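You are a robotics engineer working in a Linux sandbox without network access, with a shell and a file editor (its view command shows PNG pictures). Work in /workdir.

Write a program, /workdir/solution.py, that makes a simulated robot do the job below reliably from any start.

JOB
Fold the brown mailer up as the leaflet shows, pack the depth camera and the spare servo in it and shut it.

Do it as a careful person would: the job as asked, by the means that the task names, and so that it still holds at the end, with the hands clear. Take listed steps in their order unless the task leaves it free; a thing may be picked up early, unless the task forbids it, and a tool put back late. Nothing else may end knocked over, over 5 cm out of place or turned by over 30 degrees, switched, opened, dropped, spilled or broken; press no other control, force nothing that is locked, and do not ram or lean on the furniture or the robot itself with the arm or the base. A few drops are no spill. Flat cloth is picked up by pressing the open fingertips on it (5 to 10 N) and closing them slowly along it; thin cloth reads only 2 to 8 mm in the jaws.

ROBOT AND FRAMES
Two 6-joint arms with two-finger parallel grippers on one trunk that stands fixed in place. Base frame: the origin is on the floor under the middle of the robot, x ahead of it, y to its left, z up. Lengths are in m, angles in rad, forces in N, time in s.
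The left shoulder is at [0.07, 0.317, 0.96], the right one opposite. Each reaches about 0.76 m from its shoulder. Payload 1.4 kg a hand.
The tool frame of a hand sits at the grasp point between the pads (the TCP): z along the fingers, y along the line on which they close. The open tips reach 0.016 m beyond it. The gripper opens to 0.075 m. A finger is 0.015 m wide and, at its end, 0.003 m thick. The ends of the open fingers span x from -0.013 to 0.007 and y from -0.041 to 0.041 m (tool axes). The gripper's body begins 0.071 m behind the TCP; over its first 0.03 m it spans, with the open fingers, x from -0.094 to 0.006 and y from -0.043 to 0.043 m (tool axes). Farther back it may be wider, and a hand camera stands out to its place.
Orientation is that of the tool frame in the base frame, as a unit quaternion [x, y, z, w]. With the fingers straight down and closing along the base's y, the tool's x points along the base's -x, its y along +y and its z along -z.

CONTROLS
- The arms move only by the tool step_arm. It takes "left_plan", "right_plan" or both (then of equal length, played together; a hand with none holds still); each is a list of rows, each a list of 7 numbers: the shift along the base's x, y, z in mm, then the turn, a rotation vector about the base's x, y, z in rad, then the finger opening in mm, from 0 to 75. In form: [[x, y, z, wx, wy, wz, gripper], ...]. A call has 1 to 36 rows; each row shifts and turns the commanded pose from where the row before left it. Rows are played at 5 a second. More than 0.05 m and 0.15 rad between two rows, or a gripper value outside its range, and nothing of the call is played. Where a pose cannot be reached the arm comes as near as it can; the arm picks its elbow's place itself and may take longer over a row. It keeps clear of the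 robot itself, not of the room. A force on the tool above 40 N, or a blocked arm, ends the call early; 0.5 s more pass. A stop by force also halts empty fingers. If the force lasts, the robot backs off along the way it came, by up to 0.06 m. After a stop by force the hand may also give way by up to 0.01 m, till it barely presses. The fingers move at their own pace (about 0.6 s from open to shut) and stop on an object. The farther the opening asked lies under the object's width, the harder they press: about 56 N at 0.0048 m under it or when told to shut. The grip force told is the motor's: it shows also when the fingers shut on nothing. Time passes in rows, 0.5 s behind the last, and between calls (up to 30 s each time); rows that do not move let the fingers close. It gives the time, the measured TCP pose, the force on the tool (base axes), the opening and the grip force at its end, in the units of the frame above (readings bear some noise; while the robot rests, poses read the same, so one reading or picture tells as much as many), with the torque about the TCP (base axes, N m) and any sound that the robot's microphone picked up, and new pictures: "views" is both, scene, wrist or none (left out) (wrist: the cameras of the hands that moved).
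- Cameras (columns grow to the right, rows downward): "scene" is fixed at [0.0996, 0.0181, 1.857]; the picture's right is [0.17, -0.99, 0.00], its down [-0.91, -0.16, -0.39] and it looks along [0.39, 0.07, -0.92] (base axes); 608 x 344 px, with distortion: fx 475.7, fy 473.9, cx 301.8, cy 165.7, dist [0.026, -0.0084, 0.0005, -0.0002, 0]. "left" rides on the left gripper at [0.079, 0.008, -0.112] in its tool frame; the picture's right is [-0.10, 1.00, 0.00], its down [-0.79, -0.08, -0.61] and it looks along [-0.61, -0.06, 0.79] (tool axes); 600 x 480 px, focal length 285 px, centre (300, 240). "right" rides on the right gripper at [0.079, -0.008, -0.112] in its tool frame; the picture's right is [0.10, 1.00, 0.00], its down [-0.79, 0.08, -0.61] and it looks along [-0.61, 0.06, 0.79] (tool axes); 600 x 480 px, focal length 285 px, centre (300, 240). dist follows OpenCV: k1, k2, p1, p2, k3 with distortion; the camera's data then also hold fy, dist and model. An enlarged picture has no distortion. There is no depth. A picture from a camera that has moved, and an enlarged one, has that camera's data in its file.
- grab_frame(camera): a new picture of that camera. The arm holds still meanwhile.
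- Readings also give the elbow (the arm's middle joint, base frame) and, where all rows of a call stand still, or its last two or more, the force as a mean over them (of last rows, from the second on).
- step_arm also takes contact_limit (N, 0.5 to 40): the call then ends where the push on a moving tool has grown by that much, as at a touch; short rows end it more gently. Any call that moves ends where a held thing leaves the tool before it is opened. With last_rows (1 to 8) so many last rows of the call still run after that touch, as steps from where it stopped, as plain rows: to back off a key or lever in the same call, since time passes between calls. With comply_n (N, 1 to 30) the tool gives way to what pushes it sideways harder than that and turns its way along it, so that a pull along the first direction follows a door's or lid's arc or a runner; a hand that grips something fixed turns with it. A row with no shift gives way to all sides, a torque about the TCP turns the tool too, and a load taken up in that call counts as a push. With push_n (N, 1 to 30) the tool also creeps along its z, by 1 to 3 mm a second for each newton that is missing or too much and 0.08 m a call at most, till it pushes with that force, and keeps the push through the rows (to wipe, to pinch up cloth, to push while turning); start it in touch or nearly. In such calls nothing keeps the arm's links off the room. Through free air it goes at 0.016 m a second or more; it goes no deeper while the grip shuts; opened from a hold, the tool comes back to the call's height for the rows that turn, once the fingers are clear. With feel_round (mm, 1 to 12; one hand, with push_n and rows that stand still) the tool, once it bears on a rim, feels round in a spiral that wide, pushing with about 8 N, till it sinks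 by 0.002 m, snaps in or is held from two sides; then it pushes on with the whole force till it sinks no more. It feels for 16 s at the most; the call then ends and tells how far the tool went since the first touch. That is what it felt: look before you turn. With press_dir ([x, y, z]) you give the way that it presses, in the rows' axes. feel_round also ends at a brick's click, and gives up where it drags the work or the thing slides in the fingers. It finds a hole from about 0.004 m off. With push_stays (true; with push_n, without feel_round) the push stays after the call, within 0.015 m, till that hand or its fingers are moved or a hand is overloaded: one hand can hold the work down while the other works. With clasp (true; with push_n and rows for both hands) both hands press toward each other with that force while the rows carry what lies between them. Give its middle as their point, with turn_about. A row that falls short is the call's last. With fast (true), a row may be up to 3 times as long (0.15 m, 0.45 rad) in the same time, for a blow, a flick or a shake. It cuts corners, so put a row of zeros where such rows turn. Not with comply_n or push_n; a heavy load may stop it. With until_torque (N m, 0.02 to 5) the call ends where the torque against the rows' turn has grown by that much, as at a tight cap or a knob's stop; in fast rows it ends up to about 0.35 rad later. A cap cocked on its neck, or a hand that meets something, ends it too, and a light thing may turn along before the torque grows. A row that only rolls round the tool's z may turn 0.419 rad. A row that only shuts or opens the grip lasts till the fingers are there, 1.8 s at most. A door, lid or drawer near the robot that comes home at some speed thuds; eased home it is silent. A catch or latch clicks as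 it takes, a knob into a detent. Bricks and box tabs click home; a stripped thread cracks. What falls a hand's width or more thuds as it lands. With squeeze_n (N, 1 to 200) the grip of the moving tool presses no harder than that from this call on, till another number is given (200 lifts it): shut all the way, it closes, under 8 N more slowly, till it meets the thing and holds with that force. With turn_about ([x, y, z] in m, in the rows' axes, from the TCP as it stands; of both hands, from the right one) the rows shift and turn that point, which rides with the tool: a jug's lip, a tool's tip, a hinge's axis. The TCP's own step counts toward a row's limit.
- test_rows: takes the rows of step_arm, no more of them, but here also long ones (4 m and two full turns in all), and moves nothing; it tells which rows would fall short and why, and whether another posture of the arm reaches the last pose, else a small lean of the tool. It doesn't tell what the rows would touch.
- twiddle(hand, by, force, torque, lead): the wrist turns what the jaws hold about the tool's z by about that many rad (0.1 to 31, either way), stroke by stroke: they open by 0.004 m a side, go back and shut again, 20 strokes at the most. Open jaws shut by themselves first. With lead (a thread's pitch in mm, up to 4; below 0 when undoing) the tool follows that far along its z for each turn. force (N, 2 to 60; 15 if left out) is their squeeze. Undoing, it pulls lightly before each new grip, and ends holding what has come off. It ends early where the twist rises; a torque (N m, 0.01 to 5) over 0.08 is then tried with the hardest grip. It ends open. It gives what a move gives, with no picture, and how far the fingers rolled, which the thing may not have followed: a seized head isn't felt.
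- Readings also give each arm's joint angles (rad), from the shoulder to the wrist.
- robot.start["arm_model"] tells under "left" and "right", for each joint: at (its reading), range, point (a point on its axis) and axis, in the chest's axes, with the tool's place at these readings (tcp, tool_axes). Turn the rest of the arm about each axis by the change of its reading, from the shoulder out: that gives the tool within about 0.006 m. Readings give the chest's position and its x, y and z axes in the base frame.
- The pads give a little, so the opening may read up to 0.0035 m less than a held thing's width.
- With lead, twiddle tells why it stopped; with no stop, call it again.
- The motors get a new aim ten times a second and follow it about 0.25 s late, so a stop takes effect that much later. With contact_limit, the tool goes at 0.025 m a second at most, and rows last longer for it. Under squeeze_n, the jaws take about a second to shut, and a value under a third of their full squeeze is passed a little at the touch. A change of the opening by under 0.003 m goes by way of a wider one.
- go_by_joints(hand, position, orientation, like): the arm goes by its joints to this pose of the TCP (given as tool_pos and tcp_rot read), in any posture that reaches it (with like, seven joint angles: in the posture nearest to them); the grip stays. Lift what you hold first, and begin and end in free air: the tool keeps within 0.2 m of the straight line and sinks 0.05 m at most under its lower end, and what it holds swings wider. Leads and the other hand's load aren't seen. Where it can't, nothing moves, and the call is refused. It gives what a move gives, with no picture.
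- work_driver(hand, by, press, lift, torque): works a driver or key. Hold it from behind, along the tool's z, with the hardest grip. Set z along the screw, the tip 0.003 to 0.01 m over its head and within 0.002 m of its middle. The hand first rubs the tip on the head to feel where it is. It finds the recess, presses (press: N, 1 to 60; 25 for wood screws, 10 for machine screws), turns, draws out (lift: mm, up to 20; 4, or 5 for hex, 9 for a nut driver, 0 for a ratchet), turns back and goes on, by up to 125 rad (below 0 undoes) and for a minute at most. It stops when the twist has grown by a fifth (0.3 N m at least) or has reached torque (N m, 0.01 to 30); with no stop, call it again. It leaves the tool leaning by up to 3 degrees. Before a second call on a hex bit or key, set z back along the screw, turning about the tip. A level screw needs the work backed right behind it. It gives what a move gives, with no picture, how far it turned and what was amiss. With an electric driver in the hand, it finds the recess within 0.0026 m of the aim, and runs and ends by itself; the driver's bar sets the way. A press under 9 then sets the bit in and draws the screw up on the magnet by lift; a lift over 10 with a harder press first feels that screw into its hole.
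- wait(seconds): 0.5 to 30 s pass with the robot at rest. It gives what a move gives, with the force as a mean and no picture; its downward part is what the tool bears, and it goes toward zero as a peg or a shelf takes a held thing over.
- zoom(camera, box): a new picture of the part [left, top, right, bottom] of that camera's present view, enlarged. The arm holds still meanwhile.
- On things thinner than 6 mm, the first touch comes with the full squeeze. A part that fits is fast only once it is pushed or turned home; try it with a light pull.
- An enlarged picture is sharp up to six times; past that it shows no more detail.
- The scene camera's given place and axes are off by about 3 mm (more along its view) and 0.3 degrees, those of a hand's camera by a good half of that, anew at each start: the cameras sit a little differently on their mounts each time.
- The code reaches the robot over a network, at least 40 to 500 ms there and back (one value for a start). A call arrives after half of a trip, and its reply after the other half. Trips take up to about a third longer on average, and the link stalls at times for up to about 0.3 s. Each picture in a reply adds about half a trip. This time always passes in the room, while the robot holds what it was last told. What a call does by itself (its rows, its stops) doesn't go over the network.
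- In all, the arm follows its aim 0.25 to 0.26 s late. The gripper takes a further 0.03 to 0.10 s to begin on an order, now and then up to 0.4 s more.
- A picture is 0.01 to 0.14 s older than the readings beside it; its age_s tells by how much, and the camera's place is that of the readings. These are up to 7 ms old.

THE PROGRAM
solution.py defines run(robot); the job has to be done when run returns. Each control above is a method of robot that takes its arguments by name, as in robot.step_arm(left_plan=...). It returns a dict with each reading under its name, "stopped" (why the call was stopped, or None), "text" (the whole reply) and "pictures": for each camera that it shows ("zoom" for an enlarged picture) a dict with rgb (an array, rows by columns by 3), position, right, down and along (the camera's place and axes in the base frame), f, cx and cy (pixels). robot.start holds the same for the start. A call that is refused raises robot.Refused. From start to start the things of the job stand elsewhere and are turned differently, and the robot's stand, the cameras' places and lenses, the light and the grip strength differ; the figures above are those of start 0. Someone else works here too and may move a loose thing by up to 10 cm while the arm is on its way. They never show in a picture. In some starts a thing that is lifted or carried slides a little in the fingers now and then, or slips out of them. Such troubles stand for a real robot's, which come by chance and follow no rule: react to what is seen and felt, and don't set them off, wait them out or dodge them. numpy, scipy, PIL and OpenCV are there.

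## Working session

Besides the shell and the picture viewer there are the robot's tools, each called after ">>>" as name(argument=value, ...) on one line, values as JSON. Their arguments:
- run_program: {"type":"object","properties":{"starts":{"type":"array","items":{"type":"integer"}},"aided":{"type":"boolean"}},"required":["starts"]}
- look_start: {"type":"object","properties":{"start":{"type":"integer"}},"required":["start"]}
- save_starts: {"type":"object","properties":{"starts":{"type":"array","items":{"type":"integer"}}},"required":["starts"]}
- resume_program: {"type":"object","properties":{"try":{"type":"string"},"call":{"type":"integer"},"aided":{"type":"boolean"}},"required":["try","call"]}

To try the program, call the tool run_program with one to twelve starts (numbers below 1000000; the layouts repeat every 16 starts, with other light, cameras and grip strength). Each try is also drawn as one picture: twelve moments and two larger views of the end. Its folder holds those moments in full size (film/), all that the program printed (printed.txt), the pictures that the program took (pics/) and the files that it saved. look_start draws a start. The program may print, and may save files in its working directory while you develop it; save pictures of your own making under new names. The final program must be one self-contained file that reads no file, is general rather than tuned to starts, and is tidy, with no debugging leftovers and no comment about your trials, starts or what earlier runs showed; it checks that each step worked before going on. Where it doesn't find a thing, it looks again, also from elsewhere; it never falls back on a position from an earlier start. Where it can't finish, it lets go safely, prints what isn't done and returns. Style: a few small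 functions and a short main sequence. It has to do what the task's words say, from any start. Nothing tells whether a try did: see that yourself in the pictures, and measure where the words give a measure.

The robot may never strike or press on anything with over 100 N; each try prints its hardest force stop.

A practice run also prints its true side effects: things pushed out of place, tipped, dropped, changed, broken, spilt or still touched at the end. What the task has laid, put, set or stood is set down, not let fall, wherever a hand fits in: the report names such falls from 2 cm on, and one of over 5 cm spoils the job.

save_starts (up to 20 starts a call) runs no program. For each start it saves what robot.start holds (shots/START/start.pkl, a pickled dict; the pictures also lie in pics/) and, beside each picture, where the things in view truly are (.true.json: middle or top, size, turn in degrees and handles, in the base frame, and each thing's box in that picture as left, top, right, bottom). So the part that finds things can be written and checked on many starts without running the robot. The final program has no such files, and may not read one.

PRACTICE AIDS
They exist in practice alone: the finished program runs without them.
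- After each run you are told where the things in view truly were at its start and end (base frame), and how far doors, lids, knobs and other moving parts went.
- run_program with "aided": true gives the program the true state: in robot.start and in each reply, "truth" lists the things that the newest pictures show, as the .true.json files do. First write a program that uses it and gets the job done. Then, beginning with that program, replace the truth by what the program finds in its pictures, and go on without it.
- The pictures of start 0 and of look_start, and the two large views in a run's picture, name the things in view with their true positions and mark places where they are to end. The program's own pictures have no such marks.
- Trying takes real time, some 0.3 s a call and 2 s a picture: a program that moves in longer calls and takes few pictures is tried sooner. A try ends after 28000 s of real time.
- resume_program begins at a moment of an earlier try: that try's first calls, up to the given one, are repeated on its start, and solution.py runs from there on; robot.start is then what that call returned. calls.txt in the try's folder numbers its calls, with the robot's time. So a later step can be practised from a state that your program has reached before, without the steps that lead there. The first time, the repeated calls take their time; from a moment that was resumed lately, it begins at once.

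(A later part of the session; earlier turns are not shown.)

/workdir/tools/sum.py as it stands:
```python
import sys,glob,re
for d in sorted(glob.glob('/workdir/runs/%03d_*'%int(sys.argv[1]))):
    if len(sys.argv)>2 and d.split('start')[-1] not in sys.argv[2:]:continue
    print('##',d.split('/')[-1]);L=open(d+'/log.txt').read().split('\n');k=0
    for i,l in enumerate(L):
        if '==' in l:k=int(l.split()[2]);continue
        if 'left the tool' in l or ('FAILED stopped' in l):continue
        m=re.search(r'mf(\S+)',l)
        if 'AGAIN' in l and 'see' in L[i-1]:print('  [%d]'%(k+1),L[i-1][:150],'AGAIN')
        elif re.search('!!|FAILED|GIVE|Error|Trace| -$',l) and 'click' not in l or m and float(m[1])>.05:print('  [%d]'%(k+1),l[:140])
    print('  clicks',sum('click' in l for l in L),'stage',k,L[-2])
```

```bash
cd /workdir && python3 tools/sum.py 56; cat tools/plan.py
```

```text
## 056_start10
  [2] 105  see (394 -82 3) e(-8 5 1) mf0.01 F=9/8 AGAIN
  [2] 110 !! stopped in row 1 (right hand): the force on the tool passed its limit at 40 N (the readings are from after the stop); the commanded p
  [2] 114 GIVE UP at 2 lift the front wall
  clicks 0 stage 1 end t=252
## 056_start14
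  [2] 142  see (393 -82 -3) e(12 -1 0) mf0.01 F=6/6 AGAIN
  [3] 169  see (392 -80 -2) e(12 1 -0) mf0.01 flap=9/9 AGAIN
  clicks 2 stage 17 end t=1245
## 056_start15
  [12] 331 FAILED the servo is no longer where it was
  [12] 344 FAILED the servo is no longer where it was
  [12] 357 FAILED the servo is no longer where it was
  [12] 370 FAILED the servo is no longer where it was
  [12] 374 GIVE UP at 12 pack the servo
  clicks 2 stage 11 end t=1006
## 056_start2
  [1] 52   depth camera -
  [1] 52 FAILED the depth camera is no longer where it was
  [1] 60 FAILED the depth camera is out of reach
  [1] 69   depth camera -
  [1] 69 FAILED the depth camera is no longer where it was
  [1] 79   depth camera -
  [1] 79 FAILED the depth camera is no longer where it was
  [1] 83 GIVE UP at 1 make room for folding
  clicks 0 stage 0 end t=147
## 056_start4
  [1] 35 FAILED the servo is no longer where it was
  [2] 138  see (385 -77 -5) e(-4 2 0) mf0.01 F=6/6 AGAIN
  [12] 420 GIVE UP at 12 pack the servo
  clicks 2 stage 11 end t=967
## 056_start5
  [1] 115 FAILED the mailer doesn't get to its place
  [5] 200 !! left hand out of reach, approached as far as the arm can: row 6 (row 6: the arm would meet the robot's body; short by 0.003 m and 0.0
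  [5] 200 FAILED a pose is out of reach
  [5] 203 !! left hand out of reach, approached as far as the arm can: row 1 (row 1: the arm would meet the robot's body; short by 0.012 m and 0.0
  [6] 257 !! left hand out of reach, approached as far as the arm can: row 6 (row 6: the arm would meet the robot's body; short by 0.005 m and 0.0
  [6] 257 FAILED a pose is out of reach
  [6] 260 !! left hand out of reach, approached as far as the arm can: row 1 (row 1: the arm would meet the robot's body; short by 0.012 m and 0.0
  [12] 446 FAILED the servo is not in the hand
  [12] 478 GIVE UP at 12 pack the servo
  clicks 2 stage 11 end t=1293
## 056_start9
  [2] 112 !! stopped in row 1 (left hand): the force on the tool passed its limit at 40 N (the readings are from after the stop); the commanded po
  [5] 174 !! stopped in row 8 (right hand): the force on the tool passed its limit at 40 N (the readings are from after the stop); the commanded p
  clicks 2 stage 17 end t=1217
exec(open('/workdir/tools/lib.py').read())
from scipy.spatial import cKDTree
DT=np.array([cv2.distanceTransform((~m).astype('u1'),cv2.DIST_L2,5)/2 for m in PANEL_MAPS])
def boxpts(lo,hi,s=9):
    g=np.stack(np.meshgrid(*[np.linspace(a,b,max(2,int((b-a)/s)+2)) for a,b in zip(lo,hi)]),-1).reshape(-1,3)
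    return g[((g==lo)|(g==hi)).any(1)]
_C={}
def cloud(g):
    g=round(g)
    if g not in _C:
        P=[]
        for z in np.arange(16,-61,-4):
            x0=np.interp(-z,[-16,0,20,37,44,49],[-4,-20,-38,-58,-75,-93]);t=np.interp(-z,[-15,0,15,28,42],[2.5,4.5,8,15,32]);t=min(t,max(46-g/2,24))
            for x in np.linspace(x0,6.5,int((6.5-x0)/9)+2):
                for y in(g/2,g/2+t):P+=[(x,y,z),(x,-y,z)]
        P=[np.array(P),boxpts((-94,-43,-100),(6,43,-62),12),boxpts((0,-10,-128),(76,10,-112),12),boxpts((72,-20,-135),(98,20,-105),12)]
        P+=[np.array([(-44+r*cos(a),r*sin(a),z) for z,r in((-115,30),(-130,30),(-145,38),(-165,42),(-185,38),(-200,20)) for a in range(0,360,24)])]
        _C[g]=np.vstack(P)
    return _C[g]
def ori(az,tilt,roll=0):
    """fingers point toward azimuth az (box frame), tilt from vertical; roll 0: camera on the low/back side"""
    return axes([cos(az)*sin(tilt),sin(az)*sin(tilt),-cos(tilt)],np.array([-cos(az)*cos(tilt),-sin(az)*cos(tilt),-sin(tilt)]))@rotation(Z*roll)
def H(p,R,at=(1,0,16)): return pose(p,R)@pose(-np.array(at,float))
def BOX(x0,y0=0,yaw=-90): return pose([x0,y0,740])@turn(Z,yaw)
def ik(T,side):
    """side -1 left. returns margins dict and arm points"""
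    W=apply(T,(-44,0,-166));b=np.array([60,-side*300,960]);e=unit((W-b)*[1,1,0]);z=T[:3,2];l=np.cross(Z,e)
    u=unit(z-l*(z@l));p3=W-74*u;s=b+20*e;d=norm(p3-s)
    el=np.degrees(np.arctan2((p3-s)[2],(p3-s)@e));dd=min(d,515.9)
    up=el+np.degrees(np.arccos((264**2+dd**2-252**2)/(2*264*dd)));p2=s+264*(e*cos(up)+Z*sin(up))
    fe=np.degrees(np.arctan2((p3-p2)[2],(p3-p2)@e));j4=wrap(fe-np.degrees(np.arctan2(u[2],u@e))-13.8)
    a4=np.cross(u,l);j6=np.degrees(np.arctan2(np.cross(-a4,T[:3,0])@-z,-a4@T[:3,0]));j5=np.degrees(np.arcsin(z@l))
    pts=np.array([p2+(p3-p2)*t for t in np.linspace(0,1,8)]+[p3+a4*45,W+a4*55,W])
    return dict(reach=(505-d)/2,near=d-115,j4=88-abs(j4),j5=78-abs(j5),j6=118-abs(j6)),pts,(j4,j5,j6)
def pdist(M,P,names=None):
    out={}
    for i,(n,f) in enumerate(M.frames().items() if isinstance(M,Mailer) else M):
        q=(P-f[:3,3])@f[:3,:3];s=(q[:,:2]-MAP_ORIGIN)*2+.5;c=np.clip(s,0,(879,799))
        out[n]=np.hypot(DT[i,c[:,1].astype(int),c[:,0].astype(int)]+norm(s-c,axis=1)/2,np.maximum(abs(q[:,2]-1.5)-1.5,0))
    return out
def margins(key,boxes,leaf=None):
    """key: (frames, {side:(T_box,grip,{panel:tiplen})})"""
    F,hands=key;m={};C={}
    def put(k,v): m[k]=min(m.get(k,1e9),v)
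    for s,(T,g,touch) in hands.items():
        c=cloud(g);P=C[s]=apply(T,c);depth=16-c[:,2];h='LR'[s>0]
        scale=np.clip(depth/50,.35,1)
        for n,d in pdist(F,P).items():put(h+str(n).replace("'",'').replace(' ',''),((d-1)/scale)[depth>=abs(touch.get(n,0))].min())
        for n,f in F:
            if n==next(iter(touch),0) and g<5:put(h+'face',np.degrees(np.arcsin(-np.sign(touch[n])*f[:3,2]@T[:3,2]))+3)
        put(h+'table',(P[:,2]/scale)[depth>=30].min())
    for B in boxes:
        A={}
        for s,(T,g,touch) in hands.items():
            r,pts,_=ik(B@T,s);h='LR'[s>0];W=apply(B,C[s][::3]);A[s]=np.vstack([W,pts]),np.r_[np.zeros(len(W)),np.full(len(pts),36)]
            for k,v in r.items():put(h+k,v)
            for n,d in pdist(F,apply(inv(B),pts)).items():put(h+'wrist',d.min()-40)
            P,R=A[s];cam=np.r_[cloud(g)[::3,0]>20,np.zeros(len(pts),bool)];put(h+'body',(np.hypot(np.maximum(P[:,0]-150,0),np.maximum(P[:,2]-855,0))+np.minimum(np.maximum(P[:,0]-150,P[:,2]-855),0)-R-np.where(cam,14,30)).min());put(h+'base',np.hypot(W[:,0]-60,W[:,1]+s*300).min()-125)
            if leaf:put(h+'leaf',(np.hypot(np.maximum(B[0,3]+leaf-P[:,0],0),np.maximum(P[:,2]-960,0))-R).min())
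        if len(A)==2:put('arms',(norm(A[1][0][:,None]-A[-1][0],axis=2)-A[1][1][:,None]-A[-1][1]).min()-15)
    return m
def FR(folds): return list(Mailer(np.eye(4),folds).frames().items())
def worst(keys,boxes,leaf=None,cut=-1e9):
    m={}
    for i,k in enumerate(keys):
        for n,v in margins(k,boxes,leaf).items():
            if v<m.get(n,(1e9,))[0]:m[n]=(v,i)
        if min(m.values())[0]<cut:break
    return sorted((v,n,i) for n,(v,i) in m.items())
def fmt(w,n=5): return ' '.join('%s@%d=%.0f'%(k,i,v) for v,k,i in w[:n])
def search(make,lo,hi,boxes,leaf=None,n=300,top=3,seed=0,it=120):
    rng=np.random.default_rng(seed);lo,hi=np.array(lo,float),np.array(hi,float)
    def f(x,cut=-1e9):
        w=worst(make(*x),boxes,leaf,cut);return -3*np.log(sum(np.exp(-v/3) for v,_,_ in w)),w
    R=[];cut=-1e9
    for _ in range(n):
        x=rng.uniform(lo,hi);R.append((*f(x,cut),x));R=sorted(R,key=lambda r:-r[0])[:top]
        if len(R)==top:cut=R[-1][0]
    for s,w,x in R:
        for k in range(it):
            y=np.clip(x+rng.normal(size=len(x))*(hi-lo)*.08*(1-k/it*.85)*(rng.random(len(x))<.6),lo,hi);s2,w2=f(y,s)
            if s2>s:s,w,x=s2,w2,y
        print(x.round(),fmt(w,6))
def draw(key,eye=(150,-600,400),size=420,B=None):
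    F,hands=key;eye=np.array(eye,float);C=inv(pose(eye,axes(np.array([0,20,70])-eye,np.cross(np.array([0,20,70])-eye,Z+1e-3*Y))));im=np.full((size,size,3),(120,150,190),np.uint8);items=[]
    pj=lambda P:(lambda q:(q[:,:2]/q[:,2:]*size*1.45+size/2,q[:,2]))(apply(C,P))
    for i,(n,f) in enumerate(F):
        r,c=np.nonzero(PANEL_MAPS[i,::3,::3]);u,d=pj(apply(f,np.c_[c*1.5+MAP_ORIGIN[0],r*1.5+MAP_ORIGIN[1],0*r+1.5]))
        e=cv2.erode(PANEL_MAPS[i,::3,::3].astype('u1'),np.ones((3,3)))[r,c]
        items.append((u,d,np.outer(.4+.6*e,np.array([230,190,140])*(.65+.35*abs(f[:3,2]@unit([.3,.5,.8]))))))
    for s,(T,g,_) in hands.items():
        u,d=pj(apply(T,cloud(g)));items.append((u,d,np.tile([200,0,0] if s>0 else [0,90,0],(len(d),1))))
    u,d,c=map(np.concatenate,zip(*items));o=np.argsort(-d);u=u[o].astype(int).clip(0,size-2)
    u=(u[:,None]+np.array([(0,0),(0,1),(1,0),(1,1)])).reshape(-1,2);im[u[:,1],u[:,0]]=np.repeat(c[o],4,0)
    return im
def on(folds,panel,p): return apply(Mailer(np.eye(4),folds).frames()[panel],p)
def polish(make,x,spread,boxes,leaf=None,it=400,seed=0,bias={}):
    rng=np.random.default_rng(seed);x=np.array(x,float).ravel();spread=np.array(spread,float).ravel()
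    def f(x,cut=-1e9):
        w=worst(make(*x),boxes,leaf,cut-max([0,*bias.values()]));return -3*np.log(sum(np.exp(-(v+bias.get(n,0))/3) for v,n,_ in w)),w
    s,w=f(x);print('start',fmt(w,6))
    for k in range(it):
        y=x+rng.normal(size=len(x))*spread*(1-k/it*.8)*(rng.random(len(x))<max(.25,2.5/len(x)));s2,w2=f(y,s)
        if s2>s+.01:s,w,x=s2,w2,y
    print([int(v) for v in x.round()],fmt(w,7));return x
def kk(t,ts,A): return [np.interp(t,ts,c) for c in np.reshape(A,(len(ts),-1)).T]
```

```bash
cd /workdir && for s in 9 10 15; do echo "## $s"; grep -E " kink|fold_fron|== [2345] " runs/056_start$s/moves.txt | cut -c1-150 | head -60; done
```

```text
## 9
108 kink l(-22 -78 9)
109 kink l(-23 -79 1)
110 kink l(-22 -78 0)g66.8
111 kink l(-19 -82 -4)F(-3 3 29)g66.8
112 kink l(-22 -77 -0)F(-3 1 29)g61.0 d(0 -3 0)
121 kink l(-22 -76 8)g72.7
122 kink l(-23 -78 1)g72.7
123 kink l(-22 -76 0)g66.8
124 kink l(-19 -81 -4)F(-3 4 29)g66.8
125 kink l(-20 -78 -4)F(-3 1 28)g61.0 d(0 -2 1)
126 kink l(-20 -76 5)F(-2 -3 23)g60.5 F=15
127 kink l(-21 -73 12)F(-4 1 21)g57.8 F=28
128 kink l(-22 -69 16)F(-1 -2 19)g57.8 F=38
129 kink l(-22 -75 22)F(-2 -2 21)g73.5 F=13
130 kink l(-23 -83 79) d(1 4 0)
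134 == 2 lift the front wall t=247
135 kink r(-0 242 6)
136 kink r(-0 243 1)F(-3 -3 9)
137 kink r(0 238 0)F(1 2 7)g63.0
138 kink r(4 245 -5)F(-2 -4 29)g62.5
139 kink r(4 242 -4)F(-2 -1 29)g59.0 d(-0 3 0)
140 kink r(3 240 5)F(-3 2 29)g56.3 flap=17
141 kink r(2 236 12)F(-3 0 25)g54.0 flap=30
142 kink r(2 234 16)F(-6 -3 19)g51.7 flap=40
143 kink r(1 241 23)F(-4 -0 24)g73.5 flap=15
144 kink r(-0 247 76) d(0 -2 0)
148 == 3 lift the tuck flap t=279
167 == 4 fold the back wall t=342
168 fold_fron l(-22 -120 5) r(111 -23 139)F(4 8 -2)
171 fold_fron l(-20 -98 2) r(38 26 -3)F(-1 -2 24)
172 fold_fron l(-22 -75 38)F(-5 -7 -4) r(38 25 -3)F(1 -1 25) F=54
173 fold_fron l(-22 -32 40)F(-5 -5 -2) r(38 24 -1)F(-2 -3 23) F=111
174 fold_fron l(-21 -16 32) r(36 19 3)F(4 8 2) d(-2 13 -4) B=76 F=136 LF=-4 RF=-4
185 fold_fron l(-23 -120 6) r(109 -24 141)F(3 8 -2)
188 fold_fron l(-21 -99 2) r(36 26 -1)F(1 0 22)
189 fold_fron l(-22 -71 44)F(-6 -3 -4) r(36 26 -1)F(0 1 24)
190 fold_fron l(-21 -29 44) r(36 26 -0)F(-2 -4 20) F=113
191 fold_fron l(-21 -7 29)F(3 -6 10) r(36 24 1)F(-0 0 14) d(-1 7 -3) F=142 LF=-15 RF=-14
195 fold_fron l(-19 -159 95) r(37 22 1)F(-0 -0 14) F=89 LF=-22 RF=-22
196 fold_fron r(125 132 190)
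200 == 5 fold the front wall t=424
## 10
93 kink r(14 -75 7)
94 kink r(14 -76 0)
95 kink r(14 -72 1)g69.0
96 kink r(10 -76 -5)F(-0 5 27)g67.0
97 kink r(10 -75 -5)F(3 2 29)g63.4 d(-0 -2 0)
98 kink r(12 -71 5)F(1 -2 25)g62.4 F=15
99 kink r(11 -67 12)F(2 -1 24)g61.4 F=29
100 kink r(13 -64 13)F(-1 -1 18)g47.5 F=7
101 kink r(13 -72 21)F(2 1 23)g73.3
102 kink r(13 -79 77)F(6 3 0) d(-1 4 1)
106 kink r(15 -76 4)
107 kink r(14 -78 0)F(3 2 7)
108 kink r(14 -76 0)g66.7
109 kink r(10 -80 -5)F(3 2 29)g66.7
110 kink r(14 -74 -1)F(2 1 29)g59.4 d(1 -5 -1)
## 15
107 kink l(-28 -79 9)
108 kink l(-28 -81 0)
109 kink l(-28 -76 0)g68.3
110 kink l(-24 -79 -4)F(-3 4 29)g67.1
111 kink l(-24 -81 -4)F(-3 2 29)g63.8
112 kink l(-24 -77 5)F(-1 -3 26)g63.1 F=15
113 kink l(-26 -73 12)F(-1 -1 25)g62.3 F=29
114 kink l(-27 -70 13)F(-5 4 18)g44.7 F=11
115 kink l(-26 -79 22)F(-4 2 22)g73.4
116 kink l(-30 -84 78) d(1 2 0)
120 == 2 lift the front wall t=265
121 kink r(-2 240 8)
122 kink r(-2 241 0)
123 kink r(-1 236 0)g63.0
124 kink r(3 241 -5)F(-1 -2 29)g62.7
125 kink r(4 241 -5)F(-1 -0 29)g59.9
126 kink r(2 236 6)F(-3 2 25)g59.2 flap=17
127 kink r(1 232 12)F(-3 1 23)g57.8 flap=32
128 kink r(0 232 16)F(-0 2 19)g51.0 flap=40
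129 kink r(0 240 23)F(-3 1 21)g73.8 flap=16
130 kink r(-2 246 78) d(0 -3 0)
134 == 3 lift the tuck flap t=301
153 == 4 fold the back wall t=368
154 fold_fron l(-29 -124 4) r(107 -27 140)F(4 8 -2)
157 fold_fron l(-26 -103 2) r(35 24 -3)F(0 -1 24)
158 fold_fron l(-26 -79 38)F(-5 -7 -4) r(36 24 -3)F(-0 -1 24) F=52
159 fold_fron l(-25 -36 40)F(-5 -6 -3) r(35 23 -1)F(1 1 20) F=109
160 fold_fron l(-23 -17 26)F(2 -7 10) r(37 19 -0)F(1 1 14) d(-2 11 -4) B=80 F=140 LF=-10 RF=-10
164 fold_fron l(-15 -168 94)F(6 4 2) r(37 18 -0)F(-1 -0 14) F=87 LF=-13 RF=-13
165 fold_fron r(119 130 187)
169 == 5 fold the front wall t=415
```

```bash
cd /workdir && for s in 14 4 5; do echo "## $s"; grep -E " kink|fold_fron" runs/056_start$s/moves.txt | cut -c1-120 | sed 's/ kink//' | awk '{printf "%s | ", $0; if (NR%3==0) printf "\n"}'; echo; done; ls runs | tail -30 | tr '\n' ' '
```

```text
## 14
130 r(31 -78 9) | 131 r(33 -79 1) | 132 r(34 -77 0)g68.3 | 
133 r(30 -82 -4)F(3 4 27)g67.2 | 134 r(30 -81 -4)F(3 2 28)g62.3 d(0 -2 0) | 135 r(31 -78 5)F(2 -2 23)g61.6 F=15 | 
136 r(32 -74 13)F(1 -1 20)g59.8 F=29 | 137 r(32 -66 13)F(1 0 14)g43.7 d(-1 -3 0) F=5 | 138 r(32 -76 22)F(4 1 19)g73.8 | 
139 r(32 -85 79) d(-0 7 1) | 143 r(34 -82 10) | 144 r(34 -83 1) | 
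145 r(34 -80 1)g67.5 | 146 r(31 -85 -4)F(3 3 28)g67.5 | 147 r(31 -81 -4)F(1 -0 28)g60.5 d(0 -4 0) | 
148 r(33 -77 6)F(3 -1 23)g60.2 F=21 | 149 r(32 -74 13)F(4 0 21)g57.0 F=35 | 150 r(33 -70 17)F(2 -2 18)g57.0 F=44 | 
151 r(32 -76 22)F(2 -2 21)g73.8 F=16 | 152 r(34 -83 80) d(-1 3 1) | 157 l(12 241 8) | 
158 l(13 243 1) | 159 l(14 237 1)g62.6 | 160 l(11 242 -3)F(4 -3 26)g62.6 | 
161 l(12 240 -3)F(1 -1 27)g58.8 d(-0 3 0) | 162 l(12 235 5)F(1 2 23)g57.7 flap=16 | 163 l(12 231 11)F(3 -0 17)g47.9 flap=9 | 
164 l(12 227 13)F(1 2 16)g44.1 | 165 l(13 237 23)F(2 2 20)g73.8 | 166 l(12 244 79) d(0 -3 0) | 
170 l(12 241 10) | 171 l(13 242 1) | 172 l(12 237 1)g61.9 | 
173 l(9 242 -3)F(2 -2 28)g61.9 | 174 l(9 240 -4)F(1 -1 27)g57.4 d(-0 3 0) | 175 l(11 235 6)F(1 2 24)g56.0 flap=25 | 
176 l(11 234 12)F(4 0 18)g51.1 flap=38 | 177 l(11 231 16)F(3 1 18)g50.8 flap=48 | 178 l(10 239 23)F(4 0 21)g73.5 flap=19 | 
179 l(11 244 79) d(0 -3 0) | 203 fold_fron l(-100 -25 143)F(-5 8 -1) r(34 -122 5) | 206 fold_fron l(-28 26 -1)F(-1 1 22) r(31 -101 3) | 
207 fold_fron l(-28 25 -1)F(-1 0 23) r(34 -77 40)F(5 -6 -4) F=55 | 208 fold_fron l(-29 25 0)F(1 -2 18) r(30 -37 42) d(2 2 2) B=77 F=108 | 209 fold_fron l(-29 20 1)F(2 -3 14) r(29 -16 28)F(-3 -7 10) d(2 9 4) B=75 F=141 LF=-11 Lo=0 RF=-11 | 
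213 fold_fron l(-29 19 1)F(2 -1 14) r(18 -165 94) F=87 LF=-14 RF=-14 | 214 fold_fron l(-109 133 191) | 
## 4
126 r(16 -77 8) | 127 r(16 -78 1) | 128 r(15 -76 1)g69.2 | 
129 r(13 -81 -3)F(3 6 27)g67.1 | 130 r(12 -82 -4)F(1 1 28)g60.6 | 131 r(14 -78 6)F(2 -3 24)g60.3 F=15 | 
132 r(15 -74 12)F(5 3 21)g53.8 tilt1 F=5 | 133 r(16 -69 13)F(0 1 17)g44.7 | 134 r(15 -78 22)F(3 1 22)g73.6 tilt1 | 
135 r(18 -83 78) d(-0 2 0) F=6 | 139 r(14 -79 8) | 140 r(16 -80 1) | 
141 r(17 -77 1)g72.0 | 142 r(13 -82 -4)F(3 4 29)g66.6 | 143 r(13 -81 -4)F(2 3 29)g63.2 d(0 -2 0) | 
144 r(13 -77 5)F(2 -3 25)g62.4 F=21 | 145 r(15 -72 12)F(2 1 23)g61.6 F=35 | 146 r(15 -70 17)F(4 0 21)g57.2 F=44 | 
147 r(15 -77 22)F(4 2 22)g73.6 F=16 | 148 r(16 -86 77) d(1 5 0) | 153 l(-8 241 10) | 
154 l(-7 242 1) | 155 l(-4 236 1)g63.7 | 156 l(-8 240 -3)F(2 -3 28)g61.6 | 
157 l(-8 241 -4)F(0 -1 28)g57.5 | 158 l(-7 237 5)F(3 2 22)g56.9 flap=16 | 159 l(-6 236 12)F(5 -1 21)g51.5 flap=29 | 
160 l(-6 232 16)F(2 2 18)g51.2 flap=39 | 161 l(-6 240 22)F(3 1 22)g73.6 flap=13 | 162 l(-2 247 80) d(-1 -2 1) | 
186 fold_fron l(-114 -27 141)F(-4 7 -1) r(16 -122 3) | 189 fold_fron l(-44 22 -1)F(-1 0 23) r(14 -101 2) | 190 fold_fron l(-44 21 -1)F(-2 -1 24) r(17 -78 39)F(4 -6 -4) F=54 | 
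191 fold_fron l(-44 22 -0)F(2 -1 21) r(14 -32 42) F=111 | 192 fold_fron l(-45 19 1)F(-0 0 13) r(12 -12 27)F(0 -7 10) d(2 9 4) B=80 F=142 LF=-14 RF=-14 | 196 fold_fron l(-45 18 0)F(-1 -0 14) r(7 -163 92) F=87 LF=-17 RF=-17 | 
197 fold_fron l(-128 132 191) | 
## 5
151 r(17 -82 12) | 152 r(19 -84 3) | 153 r(18 -81 3)g66.6 | 
154 r(14 -87 -2)F(2 5 22)g66.3 | 155 r(13 -84 -2)F(2 1 23)g58.8 d(0 -4 0) | 156 r(15 -80 7)F(0 -3 16)g58.5 F=15 | 
157 r(15 -76 14)F(-1 -4 14)g57.6 F=28 | 158 r(15 -72 18)F(-1 -3 13)g57.6 F=38 | 159 r(14 -78 23)F(2 -2 14)g73.5 F=13 | 
160 r(18 -86 82) d(1 5 0) | 165 l(-7 238 6) | 166 l(-7 240 0)F(1 -1 9) | 
167 l(-9 235 0)F(-3 4 9)g62.7 d(1 2 0) | 168 l(-13 239 -4)F(1 0 29)g62.7 | 169 l(-13 237 -4)F(2 -0 30)g59.7 d(-0 2 0) | 
170 l(-11 234 5)F(4 2 27)g58.8 flap=17 | 171 l(-8 233 12)F(3 1 21)g52.5 flap=31 | 172 l(-8 230 16)F(1 2 18)g51.6 flap=40 | 
173 l(-8 237 22)F(5 0 22)g73.2 flap=15 | 174 l(-2 243 77) d(0 -3 1) | 198 fold_fron l(-116 -28 139) r(18 -125 9) | 
219 fold_fron l(-118 -25 140) r(17 -125 8) | 222 fold_fron l(-44 23 -1)F(1 -2 22) r(16 -104 5) | 223 fold_fron l(-44 23 -1)F(0 -2 21) r(18 -78 45)F(5 -6 -6) F=58 | 
224 fold_fron l(-43 22 0)F(-1 2 17) r(16 -35 48) F=108 | 225 fold_fron l(-43 20 1)F(-1 1 12) r(16 -10 31)F(-3 -7 9) d(0 6 2) F=142 LF=-13 RF=-13 | 229 fold_fron l(-44 20 1)F(0 1 13) r(16 -161 97) F=88 LF=-18 RF=-18 | 
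230 fold_fron l(-134 128 189) | 
044_start11 045_start11 046_start11 047_start11 048_start11 049_start11 050_start11 051_start11 052_start2 052_start6 053_start0 053_start2 053_start5 053_start6 054_start6 055_start0 055_start10 055_start13 055_start2 055_start4 055_start5 055_start6 055_start9 056_start10 056_start14 056_start15 056_start2 056_start4 056_start5 056_start9 
```

```bash
cd /workdir && for s in 9 14; do echo "## $s"; sed -n '/== 15/,$p' runs/056_start$s/moves.txt | cut -c1-140 | grep -v '!!' ; done
```

```text
## 9
475 == 15 fold the lid's wings t=1121
476 take r(51 -54 41)g30.0
477 take r(51 -54 41)g2.5
478 fold_flap r(52 -53 39)F(5 -3 17)g2.5
479 take l(-10 46 182)g45.0 r(52 -53 39)F(4 -1 16)g2.5
480 take l(-10 48 183)g2.0 r(52 -53 39)F(4 -1 16)g2.5 lid=4
482 fold_flap l(-9 81 156)g2.0 r(51 -54 39)F(3 -1 15)g2.5 B=82 flap=105 lid=-16
483 fold_flap l(-9 28 176)g2.0 r(52 -54 39)F(3 -0 14)g2.5 tilt3 F=90 flap=63 lid=9
484 let_go l(-8 26 174)g25.0 r(52 -53 39)F(3 -1 14)g2.5 tilt3 lid=3
485 let_go l(-56 -7 191)g25.0 r(52 -53 39)F(3 -1 14)g2.5 tilt3 flap=61 lid=2
486 carry r(49 -51 46)g2.5 d(8 30 -36) tilt2
487 carry r(50 -50 42)g2.5 d(-2 1 -1) tilt2
488 let_go r(48 -50 42)g29.5
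489 let_go r(147 -64 199)g29.5
490 observe l(-109 -148 196) r(117 160 196)
492  see (389 12 -143) e(1 -5 0) mf0.00 flap=62/61
493 _ l(-109 -148 196)
493 == 16 fold the tuck flap t=1169
494 shut_lid l(1 56 203) r(4 100 85)g72.0
495 shut_lid l(0 -10 140) r(2 59 92)g69.8 B=91 flap=102 lid=14
496 shut_lid l(4 -31 102) r(2 41 84)g69.8 flap=113 lid=32
497 shut_lid l(5 -35 86) r(3 36 81)g69.8 d(-2 -1 0) flap=116 lid=43
498 shut_lid l(4 -39 72) r(2 33 78)g69.8 lid=52
499 shut_lid l(6 -41 59) r(2 31 73)g69.8 flap=114 lid=63
500 shut_lid r(2 30 71)g69.8 lid=68
501 shut_lid l(3 -70 131) flap=104
502 shut_lid r(2 29 63)g69.8 flap=95 lid=84
503 shut_lid r(2 29 60)g69.8 flap=89 lid=90
504 shut_lid r(47 47 125)g69.8
505 observe l(-101 -152 195) r(116 163 196)g73.7
507  see (390 17 -144) e(1 -5 0) mf0.00 lid=92/90 flap=102/89 B=92/91
508 _ l(-101 -151 196)
508 == 17 shut the lid t=1217
end t=1217
## 14
466 == 15 fold the lid's wings t=1145
467 take r(42 -42 42)g29.7
468 take r(42 -44 42)g2.4 d(-1 2 1)
469 fold_flap r(42 -45 41)F(8 -3 15)g2.4 tilt1
470 take l(-10 58 184)g45.1 r(43 -45 41)F(5 -2 12)g2.4 tilt1
471 take l(-10 59 184)g2.1 r(42 -45 41)F(5 -2 13)g2.4 tilt1
473 fold_flap l(-9 92 155)g2.1 r(42 -45 41)F(3 -1 13)g2.4 F=84 flap=107 lid=-17
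474 fold_flap l(-10 39 176)g2.1 tilt3 F=87 flap=64 lid=9
475 let_go l(-10 38 173)g25.2 tilt3 lid=3
476 let_go l(-59 5 187)g25.2 tilt3 flap=62 lid=2
477 carry r(35 -50 46)g2.4 d(4 33 -36) tilt2
478 carry r(35 -50 43)g2.4 tilt2
479 let_go r(36 -48 43)g29.4
480 let_go r(135 -63 201)g29.4
481 observe l(-114 -143 196) r(101 166 199)
483  see (391 13 -143) e(11 1 1) mf0.00 flap=63/62
484 _ l(-114 -143 196)
484 == 16 fold the tuck flap t=1196
485 shut_lid l(-9 61 203) r(-13 102 89)g72.1
486 shut_lid l(-11 -8 138) r(-14 62 93)g69.6 d(-0 -2 0) B=91 flap=104 lid=16
487 shut_lid l(-10 -27 104) r(-14 46 86)g69.6 flap=112 lid=31
488 shut_lid l(-8 -33 86) r(-17 39 84)g69.6 Lw=88 flap=115 lid=43
489 shut_lid l(-8 -37 72) r(-16 36 80)g70.0 flap=113 lid=53
490 shut_lid l(-8 -42 59) r(-16 33 76)g69.6 flap=109 lid=63
491 shut_lid r(-16 32 73)g70.0 flap=107 lid=68
492 shut_lid l(-10 -66 130) flap=102
493 shut_lid r(-16 30 66)g70.0 F=86 flap=96 lid=82
494 shut_lid r(-16 31 63)g70.0 flap=92 lid=87
495 shut_lid r(30 50 127)g69.6
496 observe l(-113 -146 195) r(101 162 199)g73.8
498  see (393 17 -143) e(12 1 -0) mf0.00 lid=87/87 flap=92/92 B=91/91
499 _ l(-113 -146 196)
499 == 17 shut the lid t=1245
end t=1245
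```

```bash
cd /workdir && ls runs/056_start14 runs/056_start14/film; cat runs/056_start14/*.txt | grep -iE "side effect|truly|hardest|brown mailer" | cut -c1-400 | head -20
```

```text
runs/056_start14:
calls.txt
ck.pkl
film
film.png
log.txt
moves.txt
pics
printed.txt
rec.pkl
solution.py

runs/056_start14/film:
00_0s.png
01_41s.png
02_84s.png
03_139s.png
04_206s.png
05_289s.png
06_404s.png
07_563s.png
08_738s.png
09_919s.png
10_1075s.png
11_1245s.png
```

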